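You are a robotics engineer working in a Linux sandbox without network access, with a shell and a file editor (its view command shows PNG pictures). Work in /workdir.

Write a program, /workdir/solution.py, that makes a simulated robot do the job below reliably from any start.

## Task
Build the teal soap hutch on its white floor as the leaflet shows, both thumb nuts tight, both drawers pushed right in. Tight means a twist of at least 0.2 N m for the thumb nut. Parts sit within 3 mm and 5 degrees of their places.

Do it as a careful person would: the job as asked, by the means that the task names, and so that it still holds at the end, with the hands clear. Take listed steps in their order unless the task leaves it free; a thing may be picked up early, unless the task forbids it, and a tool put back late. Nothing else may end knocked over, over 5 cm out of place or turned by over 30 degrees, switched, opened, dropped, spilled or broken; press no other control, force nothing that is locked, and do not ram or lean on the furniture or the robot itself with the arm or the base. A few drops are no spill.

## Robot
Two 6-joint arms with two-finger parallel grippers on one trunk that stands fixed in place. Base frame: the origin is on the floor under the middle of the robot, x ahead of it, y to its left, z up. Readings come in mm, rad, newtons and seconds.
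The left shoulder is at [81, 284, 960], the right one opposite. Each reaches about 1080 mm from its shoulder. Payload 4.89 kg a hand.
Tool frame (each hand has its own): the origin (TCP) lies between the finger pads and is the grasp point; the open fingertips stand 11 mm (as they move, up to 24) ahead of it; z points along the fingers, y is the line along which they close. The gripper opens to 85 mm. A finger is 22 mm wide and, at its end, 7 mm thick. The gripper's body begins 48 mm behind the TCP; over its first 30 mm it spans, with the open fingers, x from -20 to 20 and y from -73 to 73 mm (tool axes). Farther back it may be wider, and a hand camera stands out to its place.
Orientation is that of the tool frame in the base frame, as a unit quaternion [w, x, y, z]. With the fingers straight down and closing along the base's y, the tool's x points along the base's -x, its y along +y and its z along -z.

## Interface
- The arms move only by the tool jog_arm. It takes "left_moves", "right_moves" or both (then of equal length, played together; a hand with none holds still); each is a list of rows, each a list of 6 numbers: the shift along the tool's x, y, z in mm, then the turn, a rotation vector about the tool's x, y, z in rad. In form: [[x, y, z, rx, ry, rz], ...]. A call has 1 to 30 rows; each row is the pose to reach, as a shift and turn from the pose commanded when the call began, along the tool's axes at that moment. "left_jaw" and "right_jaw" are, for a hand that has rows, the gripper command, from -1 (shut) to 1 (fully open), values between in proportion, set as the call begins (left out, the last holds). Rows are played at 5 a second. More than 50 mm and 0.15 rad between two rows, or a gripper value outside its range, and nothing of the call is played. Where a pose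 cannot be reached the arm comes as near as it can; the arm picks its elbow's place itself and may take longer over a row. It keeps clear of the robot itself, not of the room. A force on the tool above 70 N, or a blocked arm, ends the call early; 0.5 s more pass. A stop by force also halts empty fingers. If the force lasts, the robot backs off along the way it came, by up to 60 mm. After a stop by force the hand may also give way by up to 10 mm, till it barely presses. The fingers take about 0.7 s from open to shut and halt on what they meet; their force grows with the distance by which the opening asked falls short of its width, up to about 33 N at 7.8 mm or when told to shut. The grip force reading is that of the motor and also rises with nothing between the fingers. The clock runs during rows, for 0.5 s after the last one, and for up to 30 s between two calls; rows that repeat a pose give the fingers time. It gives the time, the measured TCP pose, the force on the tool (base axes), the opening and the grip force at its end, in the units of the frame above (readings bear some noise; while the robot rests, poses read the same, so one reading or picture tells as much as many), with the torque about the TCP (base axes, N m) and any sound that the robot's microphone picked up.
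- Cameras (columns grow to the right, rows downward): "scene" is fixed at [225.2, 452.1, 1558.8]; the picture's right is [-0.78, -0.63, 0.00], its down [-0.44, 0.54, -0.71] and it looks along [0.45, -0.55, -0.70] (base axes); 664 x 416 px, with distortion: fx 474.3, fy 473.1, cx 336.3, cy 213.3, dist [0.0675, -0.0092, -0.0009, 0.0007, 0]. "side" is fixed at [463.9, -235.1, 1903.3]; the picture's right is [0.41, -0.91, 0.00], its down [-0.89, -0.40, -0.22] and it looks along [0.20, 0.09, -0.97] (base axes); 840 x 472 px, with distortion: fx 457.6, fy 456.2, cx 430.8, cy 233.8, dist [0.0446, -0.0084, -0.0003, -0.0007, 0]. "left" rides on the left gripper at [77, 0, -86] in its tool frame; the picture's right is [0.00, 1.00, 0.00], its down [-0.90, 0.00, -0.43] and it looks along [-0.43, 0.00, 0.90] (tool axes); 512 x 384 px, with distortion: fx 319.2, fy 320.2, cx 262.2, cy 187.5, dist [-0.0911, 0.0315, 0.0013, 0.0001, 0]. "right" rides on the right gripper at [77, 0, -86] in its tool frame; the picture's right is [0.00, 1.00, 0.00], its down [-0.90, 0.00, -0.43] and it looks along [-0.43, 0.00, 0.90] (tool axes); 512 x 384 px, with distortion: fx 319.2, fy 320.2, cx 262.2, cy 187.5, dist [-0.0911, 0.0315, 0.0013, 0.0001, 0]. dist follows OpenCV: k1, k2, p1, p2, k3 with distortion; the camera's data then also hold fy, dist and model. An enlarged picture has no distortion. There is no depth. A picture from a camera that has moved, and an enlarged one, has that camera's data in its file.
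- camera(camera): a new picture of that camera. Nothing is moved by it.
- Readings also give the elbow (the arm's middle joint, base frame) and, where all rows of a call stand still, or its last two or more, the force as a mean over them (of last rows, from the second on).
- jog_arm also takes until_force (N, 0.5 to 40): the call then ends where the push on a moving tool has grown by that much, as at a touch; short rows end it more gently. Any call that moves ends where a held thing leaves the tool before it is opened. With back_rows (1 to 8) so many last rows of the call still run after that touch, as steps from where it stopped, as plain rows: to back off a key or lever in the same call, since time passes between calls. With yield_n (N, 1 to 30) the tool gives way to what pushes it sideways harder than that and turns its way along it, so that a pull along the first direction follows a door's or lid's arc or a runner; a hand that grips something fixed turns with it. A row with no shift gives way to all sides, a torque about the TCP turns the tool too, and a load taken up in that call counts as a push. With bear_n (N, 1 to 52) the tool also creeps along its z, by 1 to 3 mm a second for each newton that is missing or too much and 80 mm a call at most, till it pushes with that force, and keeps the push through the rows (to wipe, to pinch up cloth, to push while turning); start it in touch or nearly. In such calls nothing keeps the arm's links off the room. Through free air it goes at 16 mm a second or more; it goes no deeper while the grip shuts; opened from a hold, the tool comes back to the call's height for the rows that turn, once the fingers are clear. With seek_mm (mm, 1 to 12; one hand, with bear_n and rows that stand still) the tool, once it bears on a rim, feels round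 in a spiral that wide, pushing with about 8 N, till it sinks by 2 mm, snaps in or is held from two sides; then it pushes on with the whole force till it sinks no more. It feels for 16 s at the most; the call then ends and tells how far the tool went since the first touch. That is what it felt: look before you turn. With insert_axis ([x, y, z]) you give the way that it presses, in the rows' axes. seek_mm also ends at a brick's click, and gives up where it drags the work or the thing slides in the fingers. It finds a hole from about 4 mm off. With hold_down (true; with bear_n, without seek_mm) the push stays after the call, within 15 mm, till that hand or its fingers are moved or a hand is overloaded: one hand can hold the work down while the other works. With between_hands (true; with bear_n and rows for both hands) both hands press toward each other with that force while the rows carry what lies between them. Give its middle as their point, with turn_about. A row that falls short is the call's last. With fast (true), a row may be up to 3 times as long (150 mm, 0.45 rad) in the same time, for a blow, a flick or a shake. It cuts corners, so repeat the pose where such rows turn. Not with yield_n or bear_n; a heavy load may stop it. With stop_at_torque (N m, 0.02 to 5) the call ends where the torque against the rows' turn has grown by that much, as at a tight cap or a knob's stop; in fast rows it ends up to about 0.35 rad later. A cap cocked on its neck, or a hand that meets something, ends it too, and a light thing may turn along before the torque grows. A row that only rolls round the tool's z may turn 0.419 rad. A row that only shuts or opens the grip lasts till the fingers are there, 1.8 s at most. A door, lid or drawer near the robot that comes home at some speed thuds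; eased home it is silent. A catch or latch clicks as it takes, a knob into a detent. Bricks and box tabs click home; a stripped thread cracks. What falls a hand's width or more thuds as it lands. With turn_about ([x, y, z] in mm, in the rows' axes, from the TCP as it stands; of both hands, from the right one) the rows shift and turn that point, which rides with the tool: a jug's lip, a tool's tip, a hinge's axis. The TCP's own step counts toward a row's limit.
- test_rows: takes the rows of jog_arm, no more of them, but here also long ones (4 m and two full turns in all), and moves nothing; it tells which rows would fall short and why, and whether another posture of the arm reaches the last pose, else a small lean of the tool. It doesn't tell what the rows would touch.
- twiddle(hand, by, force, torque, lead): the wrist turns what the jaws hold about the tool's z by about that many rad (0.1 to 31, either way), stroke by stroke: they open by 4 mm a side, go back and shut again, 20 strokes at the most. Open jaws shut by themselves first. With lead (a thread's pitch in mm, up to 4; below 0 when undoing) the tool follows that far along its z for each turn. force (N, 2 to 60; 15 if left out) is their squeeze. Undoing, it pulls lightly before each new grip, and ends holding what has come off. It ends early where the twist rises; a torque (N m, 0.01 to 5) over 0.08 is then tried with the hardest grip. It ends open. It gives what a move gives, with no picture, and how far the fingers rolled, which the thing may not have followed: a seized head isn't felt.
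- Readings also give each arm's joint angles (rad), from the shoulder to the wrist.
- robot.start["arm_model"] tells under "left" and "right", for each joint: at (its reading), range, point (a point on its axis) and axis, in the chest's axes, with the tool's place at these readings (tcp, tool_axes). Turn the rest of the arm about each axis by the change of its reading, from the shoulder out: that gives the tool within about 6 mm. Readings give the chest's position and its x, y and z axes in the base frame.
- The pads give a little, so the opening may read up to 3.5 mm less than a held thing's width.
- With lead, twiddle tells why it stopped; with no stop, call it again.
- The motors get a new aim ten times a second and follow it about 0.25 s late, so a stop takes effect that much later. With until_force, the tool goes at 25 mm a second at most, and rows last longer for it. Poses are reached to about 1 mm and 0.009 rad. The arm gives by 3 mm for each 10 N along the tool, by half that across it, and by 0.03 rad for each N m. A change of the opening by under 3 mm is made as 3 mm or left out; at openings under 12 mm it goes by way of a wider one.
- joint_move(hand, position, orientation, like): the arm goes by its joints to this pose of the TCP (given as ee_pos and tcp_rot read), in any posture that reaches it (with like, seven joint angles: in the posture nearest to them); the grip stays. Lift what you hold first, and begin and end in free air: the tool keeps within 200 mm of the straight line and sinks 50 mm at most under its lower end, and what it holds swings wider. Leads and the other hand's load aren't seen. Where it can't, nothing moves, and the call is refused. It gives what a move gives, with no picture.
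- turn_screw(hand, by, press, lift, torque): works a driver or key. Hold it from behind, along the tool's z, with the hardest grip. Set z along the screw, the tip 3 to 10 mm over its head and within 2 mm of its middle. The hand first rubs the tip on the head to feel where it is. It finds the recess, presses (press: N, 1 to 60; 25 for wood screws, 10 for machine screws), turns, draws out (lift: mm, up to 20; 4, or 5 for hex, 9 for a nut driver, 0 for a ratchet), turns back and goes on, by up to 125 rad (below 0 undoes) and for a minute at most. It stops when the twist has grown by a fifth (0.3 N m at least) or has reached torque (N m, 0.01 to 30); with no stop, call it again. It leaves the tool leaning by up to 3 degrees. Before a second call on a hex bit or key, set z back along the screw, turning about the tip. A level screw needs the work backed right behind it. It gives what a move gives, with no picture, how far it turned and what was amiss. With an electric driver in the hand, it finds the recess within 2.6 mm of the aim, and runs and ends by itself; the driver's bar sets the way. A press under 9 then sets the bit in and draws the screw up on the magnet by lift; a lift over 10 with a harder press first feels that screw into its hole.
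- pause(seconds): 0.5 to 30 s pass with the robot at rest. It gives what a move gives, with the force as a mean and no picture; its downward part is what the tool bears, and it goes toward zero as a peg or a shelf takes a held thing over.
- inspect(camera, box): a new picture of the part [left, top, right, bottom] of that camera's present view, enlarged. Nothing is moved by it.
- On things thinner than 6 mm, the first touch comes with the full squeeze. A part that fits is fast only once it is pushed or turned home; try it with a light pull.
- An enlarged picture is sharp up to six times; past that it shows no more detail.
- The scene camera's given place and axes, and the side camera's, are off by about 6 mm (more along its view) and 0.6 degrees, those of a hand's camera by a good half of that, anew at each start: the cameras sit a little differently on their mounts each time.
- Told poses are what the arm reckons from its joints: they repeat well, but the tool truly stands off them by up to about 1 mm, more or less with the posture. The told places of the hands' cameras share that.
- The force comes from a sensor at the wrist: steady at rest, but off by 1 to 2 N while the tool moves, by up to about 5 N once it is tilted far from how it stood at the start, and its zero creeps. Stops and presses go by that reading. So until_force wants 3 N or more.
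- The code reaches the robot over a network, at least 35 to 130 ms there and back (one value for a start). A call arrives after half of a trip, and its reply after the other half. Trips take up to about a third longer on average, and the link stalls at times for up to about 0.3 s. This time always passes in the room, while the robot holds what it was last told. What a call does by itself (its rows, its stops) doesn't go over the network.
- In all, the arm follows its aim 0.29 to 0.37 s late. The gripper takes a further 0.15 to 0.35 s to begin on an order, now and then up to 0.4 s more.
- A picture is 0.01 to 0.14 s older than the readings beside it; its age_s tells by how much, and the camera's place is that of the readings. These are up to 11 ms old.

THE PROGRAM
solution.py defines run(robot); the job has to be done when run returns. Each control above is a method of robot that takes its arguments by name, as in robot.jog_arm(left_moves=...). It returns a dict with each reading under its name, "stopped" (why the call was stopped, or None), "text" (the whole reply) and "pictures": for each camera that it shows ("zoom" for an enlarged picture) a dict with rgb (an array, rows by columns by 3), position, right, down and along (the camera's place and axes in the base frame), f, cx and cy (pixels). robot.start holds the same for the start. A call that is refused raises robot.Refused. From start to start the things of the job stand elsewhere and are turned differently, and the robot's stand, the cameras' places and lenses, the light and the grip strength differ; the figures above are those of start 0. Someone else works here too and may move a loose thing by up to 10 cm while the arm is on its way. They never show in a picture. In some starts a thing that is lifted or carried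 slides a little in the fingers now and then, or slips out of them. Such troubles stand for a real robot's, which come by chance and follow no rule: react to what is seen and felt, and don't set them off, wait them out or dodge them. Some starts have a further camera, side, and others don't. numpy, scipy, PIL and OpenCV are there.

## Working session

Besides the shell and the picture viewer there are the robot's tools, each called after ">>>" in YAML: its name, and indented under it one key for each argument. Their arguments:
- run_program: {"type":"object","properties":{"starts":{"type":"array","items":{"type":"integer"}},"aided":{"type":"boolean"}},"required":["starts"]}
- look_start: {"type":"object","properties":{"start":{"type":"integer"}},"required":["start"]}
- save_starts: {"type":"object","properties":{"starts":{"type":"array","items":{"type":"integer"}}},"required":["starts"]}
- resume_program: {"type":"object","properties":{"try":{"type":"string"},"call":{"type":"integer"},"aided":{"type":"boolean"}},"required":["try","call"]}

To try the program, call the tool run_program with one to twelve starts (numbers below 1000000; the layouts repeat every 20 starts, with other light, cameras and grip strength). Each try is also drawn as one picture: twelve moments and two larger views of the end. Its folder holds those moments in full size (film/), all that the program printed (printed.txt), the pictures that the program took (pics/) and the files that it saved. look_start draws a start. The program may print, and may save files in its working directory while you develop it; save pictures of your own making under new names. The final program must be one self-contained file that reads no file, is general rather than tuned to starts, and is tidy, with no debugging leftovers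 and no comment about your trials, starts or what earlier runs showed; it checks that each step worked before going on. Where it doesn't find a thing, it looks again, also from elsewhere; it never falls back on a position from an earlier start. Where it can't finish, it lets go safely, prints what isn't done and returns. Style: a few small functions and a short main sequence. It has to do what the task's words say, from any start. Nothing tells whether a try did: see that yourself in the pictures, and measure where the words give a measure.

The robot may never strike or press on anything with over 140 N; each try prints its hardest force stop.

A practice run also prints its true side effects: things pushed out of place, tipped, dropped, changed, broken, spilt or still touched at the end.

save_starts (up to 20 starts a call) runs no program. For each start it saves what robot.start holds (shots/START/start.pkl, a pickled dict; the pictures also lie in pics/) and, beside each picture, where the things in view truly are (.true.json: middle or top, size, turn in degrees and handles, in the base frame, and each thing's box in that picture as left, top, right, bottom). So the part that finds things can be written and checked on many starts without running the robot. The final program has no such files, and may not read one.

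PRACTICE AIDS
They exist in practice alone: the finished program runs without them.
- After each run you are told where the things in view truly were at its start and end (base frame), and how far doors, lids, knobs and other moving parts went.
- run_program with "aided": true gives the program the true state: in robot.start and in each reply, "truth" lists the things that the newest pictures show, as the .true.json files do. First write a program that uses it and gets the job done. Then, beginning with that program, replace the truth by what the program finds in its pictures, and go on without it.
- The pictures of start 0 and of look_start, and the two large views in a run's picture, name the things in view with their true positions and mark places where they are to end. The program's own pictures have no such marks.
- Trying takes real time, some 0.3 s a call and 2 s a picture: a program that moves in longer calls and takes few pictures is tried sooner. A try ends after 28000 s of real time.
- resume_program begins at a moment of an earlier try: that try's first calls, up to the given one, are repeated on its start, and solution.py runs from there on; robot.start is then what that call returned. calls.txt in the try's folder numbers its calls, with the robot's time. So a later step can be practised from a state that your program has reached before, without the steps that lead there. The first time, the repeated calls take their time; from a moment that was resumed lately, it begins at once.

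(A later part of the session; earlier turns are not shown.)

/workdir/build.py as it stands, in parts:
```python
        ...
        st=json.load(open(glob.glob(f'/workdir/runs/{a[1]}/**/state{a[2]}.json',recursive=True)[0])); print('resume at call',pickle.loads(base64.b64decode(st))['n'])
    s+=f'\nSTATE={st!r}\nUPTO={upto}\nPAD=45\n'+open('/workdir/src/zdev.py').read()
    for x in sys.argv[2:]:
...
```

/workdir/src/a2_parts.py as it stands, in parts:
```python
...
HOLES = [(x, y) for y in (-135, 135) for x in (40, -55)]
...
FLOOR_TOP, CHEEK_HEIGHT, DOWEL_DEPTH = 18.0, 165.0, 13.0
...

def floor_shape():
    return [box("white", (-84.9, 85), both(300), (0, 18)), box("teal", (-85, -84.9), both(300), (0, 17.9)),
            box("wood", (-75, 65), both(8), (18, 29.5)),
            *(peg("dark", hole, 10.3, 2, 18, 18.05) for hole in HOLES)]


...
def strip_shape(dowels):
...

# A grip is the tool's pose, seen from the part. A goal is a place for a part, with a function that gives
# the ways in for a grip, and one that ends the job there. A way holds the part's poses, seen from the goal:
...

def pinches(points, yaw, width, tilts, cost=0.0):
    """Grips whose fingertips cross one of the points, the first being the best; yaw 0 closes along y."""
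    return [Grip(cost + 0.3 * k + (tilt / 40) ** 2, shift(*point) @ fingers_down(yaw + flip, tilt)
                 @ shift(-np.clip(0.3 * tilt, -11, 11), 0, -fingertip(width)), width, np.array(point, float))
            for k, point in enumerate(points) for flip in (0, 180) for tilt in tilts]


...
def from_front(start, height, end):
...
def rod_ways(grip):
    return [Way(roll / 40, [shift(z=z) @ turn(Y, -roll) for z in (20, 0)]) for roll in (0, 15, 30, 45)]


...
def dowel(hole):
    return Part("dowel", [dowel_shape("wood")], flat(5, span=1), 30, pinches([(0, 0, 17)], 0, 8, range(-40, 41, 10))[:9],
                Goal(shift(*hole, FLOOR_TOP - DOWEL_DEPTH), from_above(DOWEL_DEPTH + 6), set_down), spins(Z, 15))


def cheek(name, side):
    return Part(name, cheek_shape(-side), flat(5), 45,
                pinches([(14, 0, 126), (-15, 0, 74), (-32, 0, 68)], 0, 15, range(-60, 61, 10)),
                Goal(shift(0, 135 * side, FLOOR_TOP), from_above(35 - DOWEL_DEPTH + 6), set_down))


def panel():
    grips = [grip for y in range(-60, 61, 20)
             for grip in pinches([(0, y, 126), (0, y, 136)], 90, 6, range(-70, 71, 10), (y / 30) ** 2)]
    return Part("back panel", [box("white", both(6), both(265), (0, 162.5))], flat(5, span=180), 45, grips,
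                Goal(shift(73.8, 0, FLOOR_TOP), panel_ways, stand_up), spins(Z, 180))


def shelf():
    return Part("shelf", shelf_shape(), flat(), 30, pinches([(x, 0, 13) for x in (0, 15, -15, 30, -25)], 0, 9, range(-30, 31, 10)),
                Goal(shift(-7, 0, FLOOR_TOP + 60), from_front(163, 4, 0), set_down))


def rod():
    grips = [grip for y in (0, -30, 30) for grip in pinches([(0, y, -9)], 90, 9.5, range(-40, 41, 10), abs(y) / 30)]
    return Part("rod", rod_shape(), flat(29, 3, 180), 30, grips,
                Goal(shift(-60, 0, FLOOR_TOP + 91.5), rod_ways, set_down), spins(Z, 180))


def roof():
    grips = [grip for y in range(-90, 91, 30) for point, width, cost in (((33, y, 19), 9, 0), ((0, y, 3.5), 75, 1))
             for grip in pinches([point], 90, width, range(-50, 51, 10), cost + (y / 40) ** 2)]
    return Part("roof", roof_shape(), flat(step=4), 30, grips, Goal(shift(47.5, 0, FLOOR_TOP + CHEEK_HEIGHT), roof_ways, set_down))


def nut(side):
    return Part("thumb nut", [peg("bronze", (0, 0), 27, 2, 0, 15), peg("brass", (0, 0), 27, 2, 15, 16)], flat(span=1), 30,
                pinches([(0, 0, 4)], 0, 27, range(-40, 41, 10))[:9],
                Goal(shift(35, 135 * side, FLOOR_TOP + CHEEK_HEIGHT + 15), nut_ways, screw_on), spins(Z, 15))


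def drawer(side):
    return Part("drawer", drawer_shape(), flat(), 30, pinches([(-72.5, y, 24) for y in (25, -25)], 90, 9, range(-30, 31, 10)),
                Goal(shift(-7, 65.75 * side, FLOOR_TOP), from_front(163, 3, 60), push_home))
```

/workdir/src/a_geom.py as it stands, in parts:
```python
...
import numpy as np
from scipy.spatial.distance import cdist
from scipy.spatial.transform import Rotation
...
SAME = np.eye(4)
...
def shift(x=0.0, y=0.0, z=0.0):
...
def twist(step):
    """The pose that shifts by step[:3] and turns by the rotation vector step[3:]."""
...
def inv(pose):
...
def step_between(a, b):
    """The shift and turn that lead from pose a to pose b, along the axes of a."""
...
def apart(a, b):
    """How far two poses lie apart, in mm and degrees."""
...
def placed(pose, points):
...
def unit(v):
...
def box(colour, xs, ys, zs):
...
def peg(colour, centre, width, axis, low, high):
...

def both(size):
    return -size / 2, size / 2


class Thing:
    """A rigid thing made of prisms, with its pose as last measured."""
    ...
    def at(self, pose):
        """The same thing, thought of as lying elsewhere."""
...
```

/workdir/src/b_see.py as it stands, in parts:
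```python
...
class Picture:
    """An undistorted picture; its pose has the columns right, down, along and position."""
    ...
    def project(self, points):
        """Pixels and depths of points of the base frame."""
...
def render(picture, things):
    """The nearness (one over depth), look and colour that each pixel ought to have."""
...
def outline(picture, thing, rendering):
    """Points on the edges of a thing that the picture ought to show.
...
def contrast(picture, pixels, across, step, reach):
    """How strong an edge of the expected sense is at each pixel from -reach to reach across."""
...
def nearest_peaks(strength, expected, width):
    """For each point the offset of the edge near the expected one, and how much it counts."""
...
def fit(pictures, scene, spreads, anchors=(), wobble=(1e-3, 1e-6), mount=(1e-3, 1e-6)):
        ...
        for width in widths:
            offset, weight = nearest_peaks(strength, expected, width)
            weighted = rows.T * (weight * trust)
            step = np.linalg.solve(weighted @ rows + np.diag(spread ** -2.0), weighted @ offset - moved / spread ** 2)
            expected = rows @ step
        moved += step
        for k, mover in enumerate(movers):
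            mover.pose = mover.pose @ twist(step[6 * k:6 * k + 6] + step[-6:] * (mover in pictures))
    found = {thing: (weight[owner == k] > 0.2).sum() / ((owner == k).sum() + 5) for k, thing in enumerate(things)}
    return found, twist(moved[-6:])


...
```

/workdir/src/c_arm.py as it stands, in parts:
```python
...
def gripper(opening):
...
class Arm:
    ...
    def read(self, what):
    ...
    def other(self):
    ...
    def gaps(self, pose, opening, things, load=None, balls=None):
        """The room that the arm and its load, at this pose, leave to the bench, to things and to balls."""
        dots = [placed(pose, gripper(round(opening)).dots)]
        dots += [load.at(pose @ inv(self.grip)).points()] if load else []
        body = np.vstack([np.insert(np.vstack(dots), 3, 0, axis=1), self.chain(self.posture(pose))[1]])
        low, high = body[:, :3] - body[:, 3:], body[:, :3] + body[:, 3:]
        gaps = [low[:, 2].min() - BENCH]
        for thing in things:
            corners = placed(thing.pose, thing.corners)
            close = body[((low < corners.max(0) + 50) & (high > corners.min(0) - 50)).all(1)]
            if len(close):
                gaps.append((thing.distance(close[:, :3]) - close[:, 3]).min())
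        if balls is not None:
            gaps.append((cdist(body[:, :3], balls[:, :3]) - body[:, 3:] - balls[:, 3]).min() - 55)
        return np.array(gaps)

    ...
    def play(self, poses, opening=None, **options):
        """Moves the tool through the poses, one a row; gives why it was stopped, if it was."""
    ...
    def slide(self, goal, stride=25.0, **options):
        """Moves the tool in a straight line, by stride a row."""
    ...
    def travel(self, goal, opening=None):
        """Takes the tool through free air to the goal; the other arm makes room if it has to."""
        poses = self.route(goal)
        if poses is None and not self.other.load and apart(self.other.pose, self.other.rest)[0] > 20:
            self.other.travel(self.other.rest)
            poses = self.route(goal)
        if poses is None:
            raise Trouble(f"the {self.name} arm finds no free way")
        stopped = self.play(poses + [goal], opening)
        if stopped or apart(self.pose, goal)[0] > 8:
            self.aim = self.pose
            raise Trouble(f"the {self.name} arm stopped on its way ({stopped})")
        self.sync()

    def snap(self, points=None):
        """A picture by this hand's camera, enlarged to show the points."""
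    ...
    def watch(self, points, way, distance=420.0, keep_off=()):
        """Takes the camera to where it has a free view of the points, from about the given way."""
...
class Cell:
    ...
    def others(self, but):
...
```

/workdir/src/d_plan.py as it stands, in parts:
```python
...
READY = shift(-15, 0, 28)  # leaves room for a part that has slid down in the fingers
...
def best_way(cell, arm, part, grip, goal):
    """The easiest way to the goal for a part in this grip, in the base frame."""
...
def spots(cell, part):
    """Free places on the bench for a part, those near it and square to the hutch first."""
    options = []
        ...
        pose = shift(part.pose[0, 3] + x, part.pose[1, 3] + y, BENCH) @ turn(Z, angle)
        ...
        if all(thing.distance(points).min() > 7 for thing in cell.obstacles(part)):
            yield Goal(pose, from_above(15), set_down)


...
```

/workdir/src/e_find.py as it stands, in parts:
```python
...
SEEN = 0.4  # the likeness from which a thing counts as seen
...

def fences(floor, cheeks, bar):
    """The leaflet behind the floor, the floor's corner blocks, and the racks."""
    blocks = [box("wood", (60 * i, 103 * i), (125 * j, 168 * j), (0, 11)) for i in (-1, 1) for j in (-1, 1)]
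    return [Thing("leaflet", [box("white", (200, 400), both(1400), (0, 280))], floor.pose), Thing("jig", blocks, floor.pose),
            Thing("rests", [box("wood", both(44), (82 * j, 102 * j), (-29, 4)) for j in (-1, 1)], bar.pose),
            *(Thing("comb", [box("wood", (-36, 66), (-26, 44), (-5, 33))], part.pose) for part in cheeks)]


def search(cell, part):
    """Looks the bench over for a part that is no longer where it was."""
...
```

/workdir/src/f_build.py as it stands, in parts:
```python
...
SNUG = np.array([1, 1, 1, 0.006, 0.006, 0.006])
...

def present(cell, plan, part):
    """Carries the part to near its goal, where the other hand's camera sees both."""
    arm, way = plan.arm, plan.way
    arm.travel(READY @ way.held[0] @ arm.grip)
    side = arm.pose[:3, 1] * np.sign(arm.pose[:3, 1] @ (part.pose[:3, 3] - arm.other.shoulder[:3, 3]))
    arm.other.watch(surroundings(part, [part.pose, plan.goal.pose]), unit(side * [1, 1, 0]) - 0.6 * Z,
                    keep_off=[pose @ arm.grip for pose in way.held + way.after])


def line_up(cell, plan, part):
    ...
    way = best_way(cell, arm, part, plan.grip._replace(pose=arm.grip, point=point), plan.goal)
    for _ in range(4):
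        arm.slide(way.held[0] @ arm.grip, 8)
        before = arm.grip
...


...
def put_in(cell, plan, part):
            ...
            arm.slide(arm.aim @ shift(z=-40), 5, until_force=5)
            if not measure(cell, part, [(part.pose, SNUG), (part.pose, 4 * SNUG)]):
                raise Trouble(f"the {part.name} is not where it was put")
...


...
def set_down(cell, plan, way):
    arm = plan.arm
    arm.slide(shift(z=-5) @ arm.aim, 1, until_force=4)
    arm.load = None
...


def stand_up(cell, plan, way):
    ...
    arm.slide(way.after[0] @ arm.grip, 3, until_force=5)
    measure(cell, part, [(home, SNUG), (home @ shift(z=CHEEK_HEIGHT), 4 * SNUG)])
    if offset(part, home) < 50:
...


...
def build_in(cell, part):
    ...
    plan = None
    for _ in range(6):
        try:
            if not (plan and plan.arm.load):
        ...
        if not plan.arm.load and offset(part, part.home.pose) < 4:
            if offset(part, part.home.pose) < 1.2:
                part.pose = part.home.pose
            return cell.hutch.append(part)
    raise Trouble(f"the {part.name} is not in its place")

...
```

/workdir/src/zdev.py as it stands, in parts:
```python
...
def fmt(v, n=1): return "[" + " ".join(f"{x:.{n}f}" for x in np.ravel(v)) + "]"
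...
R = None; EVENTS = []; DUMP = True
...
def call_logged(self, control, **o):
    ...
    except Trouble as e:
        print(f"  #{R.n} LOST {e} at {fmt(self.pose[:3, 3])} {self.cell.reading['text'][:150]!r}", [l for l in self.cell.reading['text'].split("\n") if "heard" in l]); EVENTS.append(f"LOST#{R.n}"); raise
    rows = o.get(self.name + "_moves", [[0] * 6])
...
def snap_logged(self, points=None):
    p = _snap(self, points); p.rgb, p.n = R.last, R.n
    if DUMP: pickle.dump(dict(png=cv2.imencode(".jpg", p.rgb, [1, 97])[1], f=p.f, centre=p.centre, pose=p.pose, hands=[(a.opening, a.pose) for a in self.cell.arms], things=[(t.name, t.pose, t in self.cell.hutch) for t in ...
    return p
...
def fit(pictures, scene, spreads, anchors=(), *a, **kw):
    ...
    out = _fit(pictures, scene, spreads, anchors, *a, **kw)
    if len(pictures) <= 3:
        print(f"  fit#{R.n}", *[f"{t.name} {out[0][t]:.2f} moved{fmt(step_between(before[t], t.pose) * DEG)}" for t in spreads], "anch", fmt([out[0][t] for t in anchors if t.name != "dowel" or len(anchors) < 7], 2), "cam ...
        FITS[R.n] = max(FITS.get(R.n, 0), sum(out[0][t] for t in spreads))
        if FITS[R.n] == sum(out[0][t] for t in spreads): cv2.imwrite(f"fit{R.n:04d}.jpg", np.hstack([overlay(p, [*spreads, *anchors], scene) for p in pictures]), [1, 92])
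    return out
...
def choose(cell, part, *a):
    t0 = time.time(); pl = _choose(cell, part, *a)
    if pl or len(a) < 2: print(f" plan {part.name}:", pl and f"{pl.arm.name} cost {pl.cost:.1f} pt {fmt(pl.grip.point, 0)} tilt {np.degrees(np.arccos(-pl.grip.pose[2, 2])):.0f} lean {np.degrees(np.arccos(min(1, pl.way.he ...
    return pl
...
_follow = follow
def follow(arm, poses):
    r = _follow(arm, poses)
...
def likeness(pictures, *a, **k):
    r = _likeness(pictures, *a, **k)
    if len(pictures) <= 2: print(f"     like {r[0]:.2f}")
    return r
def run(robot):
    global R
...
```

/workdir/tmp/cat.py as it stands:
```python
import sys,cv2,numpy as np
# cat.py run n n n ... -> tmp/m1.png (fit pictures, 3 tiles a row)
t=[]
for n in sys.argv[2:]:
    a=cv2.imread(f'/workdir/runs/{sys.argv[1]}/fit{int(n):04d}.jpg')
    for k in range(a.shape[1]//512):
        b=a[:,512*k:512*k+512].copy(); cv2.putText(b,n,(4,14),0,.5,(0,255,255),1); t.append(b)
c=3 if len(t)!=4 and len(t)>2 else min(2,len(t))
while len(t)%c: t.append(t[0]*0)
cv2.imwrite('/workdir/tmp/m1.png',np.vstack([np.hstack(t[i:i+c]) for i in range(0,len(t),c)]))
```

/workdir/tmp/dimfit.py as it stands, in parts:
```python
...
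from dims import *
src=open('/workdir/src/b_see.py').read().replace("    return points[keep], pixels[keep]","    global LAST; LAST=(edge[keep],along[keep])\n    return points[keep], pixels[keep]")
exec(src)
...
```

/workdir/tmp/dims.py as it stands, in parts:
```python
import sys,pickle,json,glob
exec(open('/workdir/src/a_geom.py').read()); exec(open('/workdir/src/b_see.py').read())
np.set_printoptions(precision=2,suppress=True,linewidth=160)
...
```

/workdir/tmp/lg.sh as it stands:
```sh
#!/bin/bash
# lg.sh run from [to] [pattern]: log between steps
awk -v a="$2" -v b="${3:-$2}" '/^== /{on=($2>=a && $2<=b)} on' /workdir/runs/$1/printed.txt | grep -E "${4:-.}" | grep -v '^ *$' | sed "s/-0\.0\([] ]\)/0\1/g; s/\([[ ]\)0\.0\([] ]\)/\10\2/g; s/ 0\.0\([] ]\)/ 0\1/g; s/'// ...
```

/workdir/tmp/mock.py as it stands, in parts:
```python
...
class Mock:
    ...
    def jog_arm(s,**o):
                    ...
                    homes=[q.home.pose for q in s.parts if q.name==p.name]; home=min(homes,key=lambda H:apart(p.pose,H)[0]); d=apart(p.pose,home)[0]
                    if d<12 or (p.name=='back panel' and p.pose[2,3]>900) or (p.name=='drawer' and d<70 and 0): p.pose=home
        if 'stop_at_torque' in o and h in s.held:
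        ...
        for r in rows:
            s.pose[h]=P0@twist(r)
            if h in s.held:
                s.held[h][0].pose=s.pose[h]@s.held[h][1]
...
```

```bash
cd /workdir; W=165 tmp/lg.sh 021_start38 8 8 "stopped|rod [a-z]|plan" | cut -c1-150 | head -24; python tmp/cat.py 021_start38 244 253
```

```text
== 8 rod from call 228
 plan rod: right cost 3.7 pt [0 -30 -9] tilt 30 lean 0 1.8s
  #246 t538 r n11 [-10.8 0 16.8 0 0 0] {until_force: 7} -> [837.4 -167.6 874.9] F[1.0 -0.9 -0.2] T[-0.08 -0.14 -0.17] o9.7 g36 stopped in row 10 (rigd
  #255 t549 r n10 [-10.9 0 16.7 0 0 0] {until_force: 7} -> [837.0 -166.7 875.4] F[2.7 0.2 -0.9] T[0.05 -0.07 0.11] o9.7 g36 stopped in row 10 (rigd): 
  #267 t563 r n11 [-10.6 0 16.9 0 0 0] {until_force: 7} -> [837.4 -165.5 872.2] F[3.7 0.6 0.4] T[-0.02 -0.21 -0.06] o9.7 g37 stopped in row 11 (rigd):
  #279 t577 r n10 [-11.0 0 16.7 0 0 0] {until_force: 7} -> [831.5 -168.5 880.4] F[-0.2 0.1 0.5] T[0.09 -0.12 -0.15] o9.7 g36 stopped in row 9 (righ): 
  #288 t588 r n10 [-12.0 0 16.0 0 0 0] {until_force: 7} -> [835.6 -169.7 878.3] F[2.0 0.3 0.5] T[-0.06 -0.17 -0.07] o9.7 g37 stopped in row 10 (rigd):
  #300 t601 r n11 [-11.9 0 16.1 0 0 0] {until_force: 7} -> [830.6 -167.5 881.8] F[0.4 -0.6 1.6] T[-0.04 -0.02 0.03] o9.7 g36 stopped in row 9 (righ): 
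the rod does not go in
  #314 t618 r n11 [-11.9 0 16.1 0 0 0] {until_force: 7} -> [833.6 -166.9 880.7] F[1.0 -0.8 0.4] T[0.07 -0.10 0.00] o9.7 g37 stopped in row 10 (rigd): 
  #323 t629 r n11 [-11.8 0 16.1 0 0 0] {until_force: 7} -> [832.8 -166.5 877.0] F[0.2 -0.7 0.7] T[0.07 -0.07 -0.06] o9.9 g37 stopped in row 11 (rigd):
  #332 t640 r n10 [-12.4 0 15.7 0 0 0] {until_force: 7} -> [833.5 -166.2 876.7] F[0.3 -0.6 1.0] T[0.06 -0.05 -0.06] o9.9 g37 stopped in row 10 (rigd):
  #341 t651 r n11 [-12.7 0 15.5 0 0 0] {until_force: 7} -> [834.3 -166.7 876.2] F[0.2 -0.8 1.3] T[0.07 -0.09 -0.05] o9.7 g37 stopped in row 11 (rigd):
  #350 t663 r n11 [-13.0 0 15.2 0 0 0] {until_force: 7} -> [834.3 -166.9 876.0] F[-1.0 -1.0 1.6] T[0.00 -0.18 -0.09] o9.7 g38 stopped in row 11 (rigd)
  #359 t674 r n10 [-13.3 0 14.9 0 0 0] {until_force: 7} -> [833.2 -167.1 875.9] F[0.2 0.2 1.3] T[-0.04 -0.02 0.01] o9.7 g37 stopped in row 10 (rigd): 
the rod does not go in
  #370 t688 r n11 [-13.6 0 14.7 0 0 0] {until_force: 7} -> [832.6 -166.6 875.8] F[0.2 -0.7 0.9] T[-0.06 -0.02 -0.02] o9.7 g37 stopped in row 11 (rigd)
  #379 t700 r n11 [-13.9 0.1 14.3 0 0 0] {until_force: 7} -> [834.1 -167.3 875.2] F[0.1 0.3 1.1] T[0.04 -0.10 0.00] o9.7 g37 stopped in row 11 (rigd):
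  #388 t711 r n11 [-14.2 0.1 14.1 0 0 0] {until_force: 7} -> [832.9 -167.5 874.9] F[-0.5 -0.4 1.5] T[-0.06 -0.07 0.05] o9.7 g37 stopped in row 11 (rig
  #400 t725 r n11 [-14.1 -5.1 13.3 0 0 0] {until_force: 7} -> [829.3 -168.6 876.5] F[-0.3 -0.1 -0.6] T[-0.05 -0.05 0.05] o9.9 g37 stopped in row 10 (r
  #410 t738 r n5 [-3.6 -1.3 3.2 0 0 0] {until_force: 4} -> [833.6 -169.9 865.7] F[0.9 -0.3 1.7] T[0.05 -0.07 0.16] o9.9 g37 stopped in row 4 (righ): t
 plan rod: None 0.5s
 plan rod: None 0.5s
 plan rod: None 0.5s
```

View /workdir/tmp/m1.png

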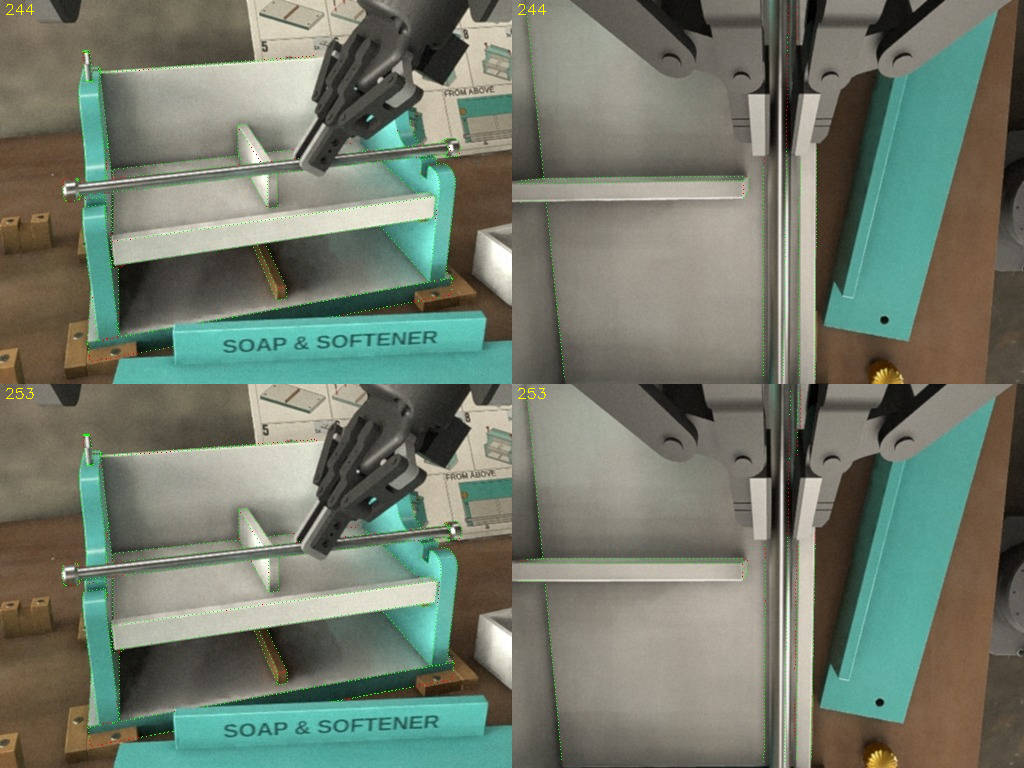

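```bash
cd /workdir; python tmp/cat.py 021_start20 107 118 126; python - <<'EOF'
import cv2
a=cv2.imread('/workdir/tmp/m1.png'); print(a.shape)
EOF
grep -h "^floor" runs/021_start*/printed.txt
```

```text
(768, 1536, 3)
floor [850.7 -129.0 739.9 0.0 -0.0 -0.0] mounts [1.7 -1.3 0.4 -0.2 -0.4 -0.5] [0.5 0.6 -2.0 -0.3 -0.2 0.4]
floor [849.4 -279.1 740.1 -0.0 -0.0 -0.0] mounts [-1.2 0.4 5.5 0.3 -0.0 -0.0] [-1.8 -1.0 -1.4 0.0 0.5 0.0]
floor [900.0 -179.5 739.9 0.0 -0.0 -0.0] mounts [-1.8 3.1 -4.0 0.0 -0.2 0.5] [1.9 -0.7 2.6 -0.4 -0.1 -0.1]
floor [898.6 -129.7 740.0 -0.0 -0.0 -0.1] mounts [-0.8 -0.5 -3.6 0.2 0.3 0.1] [5.3 -2.8 2.0 -0.1 -0.0 0.2]
```

View /workdir/tmp/m1.png

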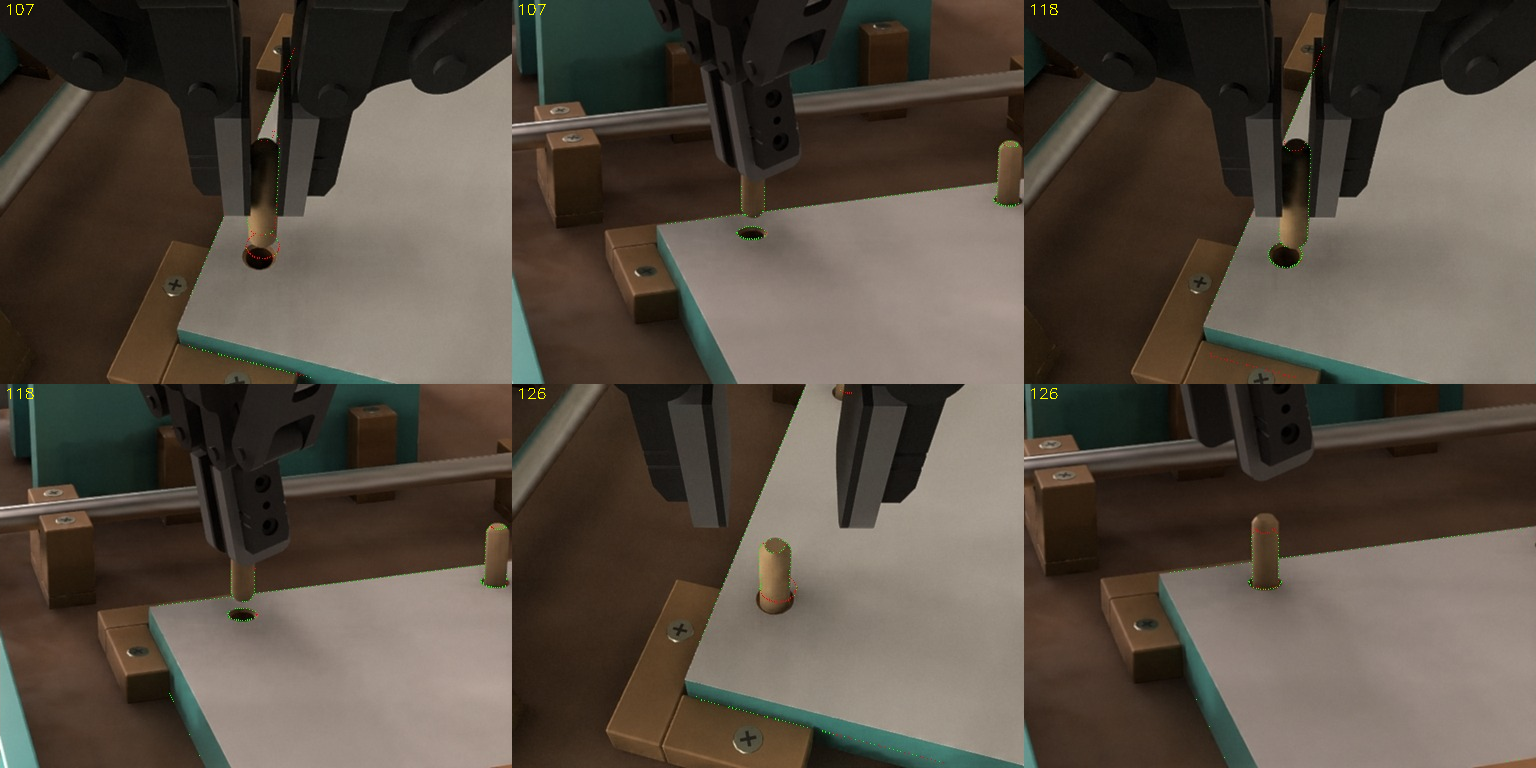

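```bash
cd /workdir; cat > tmp/rp.py <<'EOF'
from lib import *
import os
def make(name,k):
    return {'floor':lambda:Thing('floor',floor_shape()),'dowel strip':lambda:Thing(name,strip_shape(())),'dowel':lambda:dowel((0,0)),'right cheek':lambda:cheek(name,-1),'left cheek':lambda:cheek(name,1),'back panel':panel,'shelf':shelf,'rod':rod,'roof':roof,'thumb nut':lambda:nut(1),'drawer':lambda:drawer(1)}[name]()
def load(run,*ns):
    pics=[]
    for n in ns:
        d=pickle.load(open(f'/workdir/runs/{run}/snap{n:04d}.pkl','rb')); rgb=cv2.imdecode(d['png'],1); P=d['pose']
        p=Picture(dict(f=d['f'],cx=d['centre'][0],cy=d['centre'][1],position=P[:3,3],right=P[:3,0],down=P[:3,1],along=P[:3,2],rgb=rgb),SAME)
        p.rgb=rgb; p.hands=[gripper(round(o)).at(P) for o,P in d['hands']]; p.tools=d['hands']; pics.append(p)
    things,hutch=[],[]
    for k,(name,P,h) in enumerate(d['things']):
        if name=='jig': continue
        t=make(name,k); t.pose=P; things.append(t)
        if h: hutch.append(t)
    return pics,things,hutch
def overlay(p, things, scene):
    im = p.rgb[:, :, ::-1].copy(); r = render(p, things + [t for t in scene if t not in things])
    for t in things:
        pts, px, ac, st, ap = outline(p, t, r)
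        if not len(pts): continue
        o, w = nearest_peaks(contrast(p, px, ac, st, 4), np.zeros(len(px)), 0.8)
        for q, ww in zip(px, w):
            u, v = np.round(q).astype(int); im[v, u] = (0, 255, 0) if ww > 0.2 else (0, 0, 255)
    return np.ascontiguousarray(im[::-1, ::-1])
def wire(p,im,t,col=(255,255,0)):
    for a,b,_,_ in t.edges:
        px,d=p.project(placed(t.pose,[a,b]))
        if d.min()>20: px=(p.size-1-px); cv2.line(im,tuple(np.round(px[0]*8).astype(int)),tuple(np.round(px[1]*8).astype(int)),col,1,cv2.LINE_AA,3)
def sheet(ims,c=3,out='/workdir/tmp/m1.png'):
    ims=list(ims)
    while len(ims)%c: ims.append(ims[0]*0)
    cv2.imwrite(out,np.vstack([np.hstack(ims[i:i+c]) for i in range(0,len(ims),c)]))
DEG=np.array([1,1,1,57.3,57.3,57.3])
EOF
cat > tmp/t2.py <<'EOF'
from rp import *
jig=Thing('jig',[b for i in (-1,1) for j in (-1,1) for b in (box("wood",(60*i,101*i),(151*j,166*j),(0,10)),box("wood",(86*i,101*i),(120*j,151*j),(0,10)))])
ims=[]
for run,ns in (('021_start20',(117,118)),('021_start20',(33,34)),('021_start38',(243,244))):
  try: pics,things,hutch=load(run,*ns)
  except Exception as e: print(e); continue
  fl=hutch[0]; jig.pose=fl.pose
  fit(pics,things+[jig],{},hutch,wobble=(2,.003))
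  for p in pics:
    im=overlay(p,hutch,things+[jig]); wire(p,im,jig); ims.append(im)
sheet(ims,2)
EOF
cd tmp; ls ../runs/021_start20/snap00[34]*; python t2.py
```

```text
../runs/021_start20/snap0035.pkl
../runs/021_start20/snap0036.pkl
../runs/021_start20/snap0038.pkl
../runs/021_start20/snap0039.pkl
../runs/021_start20/snap0046.pkl
../runs/021_start20/snap0047.pkl
[Errno 2] No such file or directory: '/workdir/runs/021_start20/snap0033.pkl'
```

View /workdir/tmp/m1.png

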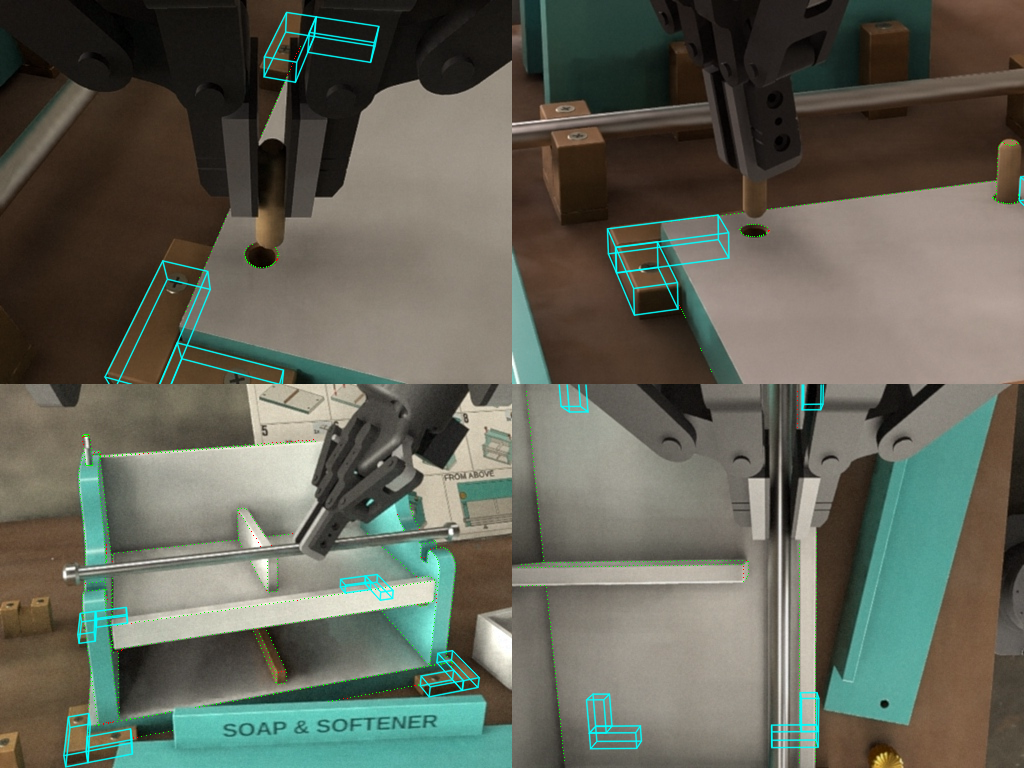

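```bash
cd /workdir
cat > tmp/sub.py <<'EOF'
def sub(f, a, b, n=1):
    f=f if f.startswith('/') else '/workdir/'+f
    s=open(f).read(); assert s.count(a)>=1, (f,a); open(f,'w').write(s.replace(a,b) if n==0 else s.replace(a,b,n))
def between(f,a,b,new):
    f='/workdir/'+f; s=open(f).read(); i=s.index(a); j=s.index(b,i+1) if b else len(s); open(f,'w').write(s[:i]+new+s[j:])
EOF
cd tmp; python - <<'EOF'
from sub import *
sub('src/a_geom.py','''def both(size):''','''def unmarked(solid):
    """A solid that hides and bars things, but whose own edges are not looked for."""
    faces, edges = solid
    return faces, [(a, b, 0 * a, 0 * b) for a, b, _, _ in edges]


def both(size):''')
sub('src/a2_parts.py' if 'def floor_shape' in open('/workdir/src/a2_parts.py').read() else 'src/a_geom.py','''    return [box("white", (-84.9, 85), both(300), (0, 18)), box("teal", (-85, -84.9), both(300), (0, 17.9)),
            box("wood", (-75, 65), both(8), (18, 29.5)),
            *(peg("dark", hole, 10.3, 2, 18, 18.05) for hole in HOLES)]''','''    jig = [unmarked(box("wood", (x * i, 103 * i), (y * j, 168 * j), (0, 11)))
           for i in (-1, 1) for j in (-1, 1) for x, y in ((48, 150.5), (85.5, 111))]
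    return [box("white", (-84.9, 85), both(300), (0, 18)), box("teal", (-85, -84.9), both(300), (0, 17.9)),
            box("wood", (-75, 65), both(8), (18, 29.5)), *(peg("dark", hole, 10.3, 2, 18, 18.05) for hole in HOLES), *jig]''')
between('src/e_find.py','def fences(','def search','''def fences(floor, cheeks, bar):
    """The leaflet behind the floor, and the racks."""
    return [Thing("leaflet", [box("white", (200, 400), both(1400), (0, 280))], floor.pose),
            Thing("rests", [box("wood", both(44), (82 * j, 102 * j), (-29, 4)) for j in (-1, 1)], bar.pose),
            *(Thing("comb", [box("wood", (-36, 66), (-26, 44), (-5, 33))], part.pose) for part in cheeks)]


''')
sub('src/b_see.py','''    found = {thing: (weight[owner == k] > 0.2).sum() / ((owner == k).sum() + 5) for k, thing in enumerate(things)}
    return found, twist(moved[-6:])
''','''    found = {thing: share(rows[owner == k, 6 * k:6 * k + 3], weight[owner == k] > 0.2) for k, thing in enumerate(things[:len(spreads)])}
    return found, twist(moved[-6:])


def share(pulls, found):
    """The share of edge points that were found; it is less if those that fix one direction are missing."""
    ways, slack = unit(pulls), 6 * np.eye(3)
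    worst = eigh(ways[found].T @ ways[found] + slack, ways.T @ ways + slack, eigvals_only=True)[0]
    plain = found.sum() / (len(found) + 5)
    return np.sqrt(plain * min(plain, worst))
''')
sub('src/a_geom.py','from scipy.spatial.distance','from scipy.linalg import eigh\nfrom scipy.spatial.distance')
sub('src/c_arm.py','''        stopped = self.play(poses + [goal], opening)
        if stopped or''','''        stopped = self.play(poses + [goal], opening)
        if stopped == "out of reach" and not self.other.load and apart(self.other.pose, self.other.rest)[0] > 20:
            self.other.travel(self.other.rest)
            return self.travel(goal, opening)
        if stopped or''')
sub('src/c_arm.py','.min() - 55)','.min() - 65)')
EOF
grep -n "def floor_shape" -A8 ../src/*.py | head -12; python - <<'EOF'
import json,glob
f=sorted(glob.glob('/workdir/shots/0/**/*.true.json',recursive=True))[0]
d=json.load(open(f)); print(d.keys()); print(d['things'][0])
EOF
```

```text
../src/a2_parts.py:11:def floor_shape():
../src/a2_parts.py-12-    jig = [unmarked(box("wood", (x * i, 103 * i), (y * j, 168 * j), (0, 11)))
../src/a2_parts.py-13-           for i in (-1, 1) for j in (-1, 1) for x, y in ((48, 150.5), (85.5, 111))]
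../src/a2_parts.py-14-    return [box("white", (-84.9, 85), both(300), (0, 18)), box("teal", (-85, -84.9), both(300), (0, 17.9)),
../src/a2_parts.py-15-            box("wood", (-75, 65), both(8), (18, 29.5)), *(peg("dark", hole, 10.3, 2, 18, 18.05) for hole in HOLES), *jig]
../src/a2_parts.py-16-
../src/a2_parts.py-17-
../src/a2_parts.py-18-def dowel_shape(colour, y=0.0, z=0.0):
../src/a2_parts.py-19-    return turned(colour, (0, y), (5.3, 8, 8, 5.3), z + np.array([0, 2.5, 32.5, 35]))
dict_keys(['time_s', 'things'])
{'name': 'hutch dowel', 'centre': [650.0, 279.0, 762.0], 'size': [8.0, 8.0, 35.0], 'yaw': -90.0, 'tilt': 0, 'foot_top_z': [745.0, 780.0], 'box': [147, 57, 163, 68]}
```

```bash
cd /workdir/tmp; python - <<'EOF'
from sub import *
P='src/a2_parts.py'
between(P,'# A grip is the tool','def pinches','''# A grip is the tool's pose, seen from the part. A goal is a place for a part, with the names of the things
# that take it there, a function that gives the ways in for a grip, and one that ends the job.
# A way holds the part's poses, seen from the goal: first those while it is held, then those
# that the hand goes on to as if it still held it.
Grip = collections.namedtuple("Grip", "cost pose width point")
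Goal = collections.namedtuple("Goal", "pose mates ways finish")
Way = collections.namedtuple("Way", "cost held after", defaults=[()])
CHEEKS = ("right cheek", "left cheek")


''')
sub(P,'FLOOR_TOP - DOWEL_DEPTH), from_above','FLOOR_TOP - DOWEL_DEPTH), ["floor"], from_above')
sub(P,'135 * side, FLOOR_TOP), from_above','135 * side, FLOOR_TOP), ["floor", "dowel"], from_above')
sub(P,'FLOOR_TOP), panel_ways','FLOOR_TOP), CHEEKS, panel_ways')
sub(P,'FLOOR_TOP + 60), from_front','FLOOR_TOP + 60), CHEEKS, from_front')
sub(P,'91.5), rod_ways','91.5), CHEEKS, rod_ways')
sub(P,'30, grips, Goal(shift(47.5, 0, FLOOR_TOP + CHEEK_HEIGHT), roof_ways','30, grips,\n                Goal(shift(47.5, 0, FLOOR_TOP + CHEEK_HEIGHT), CHEEKS, roof_ways')
sub(P,'+ 15), nut_ways','+ 15), CHEEKS, nut_ways')
sub(P,'FLOOR_TOP), from_front(163, 3, 60)','FLOOR_TOP), ["floor", *CHEEKS], from_front(163, 3, 60)')
sub(P,'for z in (20, 0)]) for roll','for z in (22, 11)]) for roll')
sub('src/d_plan.py','Goal(pose, from_above','Goal(pose, (), from_above')
F='src/f_build.py'
between(F,'SNUG = ','def follow','''SNUG = np.array([1.5, 1.5, 1.5, 0.006, 0.006, 0.006])
NUDGES = [(0, 0), (0, 0), (0, 1), (0, -1), (1, 0), (-1, 0)]


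def surroundings(part, poses):
    """Points that a picture has to hold to show a part in these poses with what is next to it."""
    rim = part.corners + 15 * np.sign(part.corners - part.corners.mean(0))
    return np.vstack([placed(pose, rim) for pose in poses])


def offset(part, pose):
    """How far the part lies from a pose, at its worst point."""
    return min(np.linalg.norm(part.points() - part.at(pose @ alike).points(), axis=1).max() for alike in part.alike)


def observe(plan, part, along):
    """Takes the other hand's camera to the front or the side of the goal, whichever looks more nearly along a line."""
    arm, way = plan.arm, plan.way
    sight = max((X, -arm.other.side * Y), key=lambda sight: abs(sight @ along))
    arm.other.watch(surroundings(part, [part.pose, plan.goal.pose]), sight - 0.6 * Z,
                    keep_off=[pose @ arm.grip for pose in way.held + way.after])


def measure(cell, plan, part, guesses, thorough=False):
    """Measures the part against the things that take it; tells whether it was seen.

    Guesses are poses with their spreads, the likeliest first. Both cameras take a picture;
    to be thorough the free one takes another from a right angle.
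    """
    points, free = surroundings(part, [pose for pose, _ in guesses]), plan.arm.other
    pictures = [plan.arm.snap(points), free.snap(points)]
    if thorough:
        observe(plan, part, pictures[1].pose[:3, 0])
        pictures.append(free.snap(points))
    fit(pictures, cell.things, {}, cell.hutch, wobble=(2, 0.003))
    mates, options = [thing for thing in cell.hutch if thing.name in plan.goal.mates], []
    for pose, spread in guesses:
        score, pose = likeness(pictures, part.at(pose), cell.others(part), spread, mates, wobble=(0.7, 0.001))
        options.append((score - 0.05 * bool(options), pose))
        if options[0][0] > 0.85:
            break
    score, part.pose = max(options, key=lambda option: option[0])
    return score > 0.7 * SEEN


def measure_grip(cell, plan, thorough=False):
    """Finds how the load sits in the fingers: as before, or slid along the pads. Gives by how much that changed."""
    arm, part = plan.arm, plan.arm.load
    across, before = np.abs(arm.grip[:3, 1]), part.pose
    slid = np.r_[5 - 3.5 * across, 0.005 + 0.06 * across]
    measure(cell, plan, part, [(before, SNUG), *((shift(z=-fall) @ before, slid) for fall in (3, 15))], thorough)
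    arm.grip = inv(part.pose) @ arm.pose
    return offset(part, before)


def line_up(cell, plan):
    """Holds the load right at the start of its way in; gives that way."""
    arm = plan.arm
    measure_grip(cell, plan)
    point = placed(arm.grip @ inv(plan.grip.pose), plan.grip.point)
    way = best_way(cell, arm, arm.load, plan.grip._replace(pose=arm.grip, point=point), plan.goal)
    for _ in range(3):
        arm.slide(way.held[0] @ arm.grip, 8)
        if measure_grip(cell, plan, thorough=True) < 3:
            break
    return way


''')
sub(F,'''    present(cell, plan, part)
    for nudge in NUDGES:
        way = line_up(cell, plan, part)''','''    arm.travel(READY @ plan.way.held[0] @ arm.grip)
    observe(plan, part, arm.pose[:3, 1])
    for nudge in NUDGES:
        way = line_up(cell, plan)''')
sub(F,'measure(cell, part, [(part.pose, SNUG), (part.pose, 4 * SNUG)])','measure(cell, plan, part, [(plan.goal.pose @ inv(way.held[-1]) @ way.held[-1], SNUG), (part.pose, 4 * SNUG)])')
sub(F,'plan.goal.pose @ inv(way.held[-1]) @ way.held[-1]','plan.goal.pose')
sub(F,'measure(cell, part, [(home, SNUG)','measure(cell, plan, part, [(home, SNUG)')
sub(F,'arm.slide(shift(z=-5) @ arm.aim, 1, until_force=4)','arm.slide(shift(z=-14) @ arm.aim, 1.2, until_force=4)')
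sub(F,'''            if offset(part, part.home.pose) < 1.2:
                part.pose = part.home.pose
''','''            part.pose = part.home.pose
''')
sub(F,'for _ in range(6):\n        try','for _ in range(4):\n        try')
Z='src/zdev.py'
sub(Z,'''"anch", fmt([out[0][t] for t in anchors if t.name != "dowel" or len(anchors) < 7], 2), ''','')
sub(Z,'''    if len(pictures) <= 3:
        print(f"  fit#{R.n}",''','''    if len(pictures) <= 3:
        print(f"  fit#{R.n}",''')
sub(Z,'''        FITS[R.n] = max(FITS.get(R.n, 0), sum(out[0][t] for t in spreads))
        if FITS[R.n] == sum(out[0][t] for t in spreads): cv2''','''        FITS[R.n] = max(FITS.get(R.n, 0), sum(out[0][t] for t in spreads))
        if spreads and FITS[R.n] == sum(out[0][t] for t in spreads): cv2''')
sub(Z,'''    if len(pictures) <= 2: print(f"     like {r[0]:.2f}")
    return r
''','''    if len(pictures) <= 3: print(f"     like {r[0]:.2f}")
    return r
TN = {"dowel": "hutch dowel", "shelf": "divided shelf", "rod": "gallery rod", "roof": "hutch roof", "drawer": "token drawer", "floor": "hutch floor"}
def true_of(t, pose=None):
    c = placed(t.pose if pose is None else pose, [0, 0, 14.75] if t.name == "floor" else t.corners.mean(0)); L = [q for q in (R.truth or []) if q["name"] == TN.get(t.name, t.name)]
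    q = min(L, key=lambda q: np.linalg.norm(c - q["centre"]), default=None)
    return (np.full(3, np.nan), None) if q is None else (c - q["centre"], q)
_measure = measure
def measure(cell, plan, part, *a, **k):
    r = _measure(cell, plan, part, *a, **k); e, q = true_of(part); m = [true_of(t)[0] for t in cell.hutch if t.name in plan.goal.mates]
    m = [x for x in m if np.isfinite(x).all()]
    if q: print(f"  meas#{R.n} {part.name} {'held' if plan.arm.load else 'free'} err {fmt(e)} rel {fmt(e - np.mean(m, 0)) if m else ''} tilt {q['tilt']} yaw {q['yaw']} vs goal {fmt(step_between(plan.goal.pose, part.pose) * DEG)}")
    return r
_search = search
def search(cell, part):
    try: return _search(cell, part)
    finally: print("  truth", [(q["centre"], q["yaw"], q["tilt"]) for q in R.truth or [] if q["name"] == TN.get(part.name, part.name)], "mine", fmt(placed(part.pose, part.corners.mean(0))))
''')
sub(Z,'things=[(t.name, t.pose, t in self.cell.hutch) for t in self.cell.things])','things=[(t.name, t.pose, t in self.cell.hutch) for t in self.cell.things], truth=R.truth)')
sub(Z,'''    if pl or len(a) < 2: print(''','''    if len(a) < 2: print(''')
sub(Z,'''{self.cell.reading['text'][:150]!r}''','')
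sub('tmp/mock.py',"if d<12 or","if d<18 or")
EOF
cd ..; python build.py dev; cd tmp; export OMP_NUM_THREADS=1 PYTHONHASHSEED=1; time (python mock.py 5 > m5.txt 2>&1 & python mock.py 18 > m18.txt 2>&1; wait); tail -n 4 m5.txt m18.txt | sed 's/  */ /g' | cut -c1-600
```

```text
1419 lines
==> m5.txt <==
 raise Trouble(f"the {thing.name} was not found")
sol.Trouble: the drawer was not found
 | rec drawer#388 real 133s
TRUE [0.0, 0.0, 0.0, 0.0, 0.0, 0.0, 0.0, 0.0, 0.0, 0.0, 0.0, 0.0, 62.3, 514.8]

==> m18.txt <==
 raise Trouble(f"the {thing.name} was not found")
sol.Trouble: the drawer was not found
 | rec drawer#361 real 113s
TRUE [0.0, 0.0, 0.0, 0.0, 0.0, 0.0, 0.0, 0.0, 0.0, 0.0, 0.0, 0.0, 62.2, 530.0]
real	2m14.160s
user	4m5.024s
sys	0m0.776s
```

```bash
cd /workdir/tmp; python - <<'EOF'
from sub import *
sub('tmp/mock.py','''            s.pose[h]=P0@twist(r)
''','''            if h in s.held and 'until_force' in o:
                p,G=s.held[h]; Q=P0@twist(r)@G; H=min([q.home.pose for q in s.parts if q.name==p.name],key=lambda H:apart(Q,H)[0])
                if Q[2,3]<p.pose[2,3] and ((apart(Q,H)[0]<80 and Q[2,3]<H[2,3]-.5) or p.at(Q).points()[:,2].min()<739.5): stopped='the force on the tool changed'; break
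            s.pose[h]=P0@twist(r)
''')
EOF
export OMP_NUM_THREADS=1 PYTHONHASHSEED=1; time (python mock.py 7 > m5.txt 2>&1 & python mock.py 12 > m18.txt 2>&1; wait); tail -n 4 m5.txt m18.txt | sed 's/  */ /g' | cut -c1-600
```

```text
==> m5.txt <==
 #398 t735 r n16 [-146.1 -124.5 -420.0 -0.0 50.0 -0.0] {'right_jaw': 1.0} -> [430.0 -470.0 1160.0] F[0.0 0.0 0.0] T[0.00 0.00 0.00] o85.0 g0 
 
0#26:0.0 1#50:0.0 2#74:0.0 3#98:0.0 4#122:0.0 5#145:0.0 6#169:0.0 7#195:0.0 8#220:0.0 9#245:0.0 10#271:0.0 11#303:0.0 12#336:0.0 13#366:0.0 end #398 | real 133s
TRUE [0.0, 0.0, 0.0, 0.0, 0.0, 0.0, 0.0, 0.0, 0.0, 0.0, 0.0, 0.0, 0.0, 0.0]

==> m18.txt <==
 #419 t750 r n17 [-121.0 -224.3 -463.4 -0.0 50.0 -0.0] {'right_jaw': 1.0} -> [430.0 -470.0 1160.0] F[0.0 0.0 0.0] T[0.00 0.00 0.00] o85.0 g0 
 
0#49:0.0 1#73:0.0 2#100:0.0 3#124:0.0 4#147:0.0 5#171:0.0 6#194:0.0 7#222:0.0 8#247:0.0 9#272:0.0 10#295:0.0 11#326:0.0 12#357:0.0 13#387:0.0 end #419 | real 127s
TRUE [0.0, 0.0, 0.0, 0.0, 0.0, 0.0, 0.0, 0.0, 0.0, 0.0, 0.0, 0.0, 0.0, 0.0]
real	2m13.980s
user	4m18.173s
sys	0m0.600s
```

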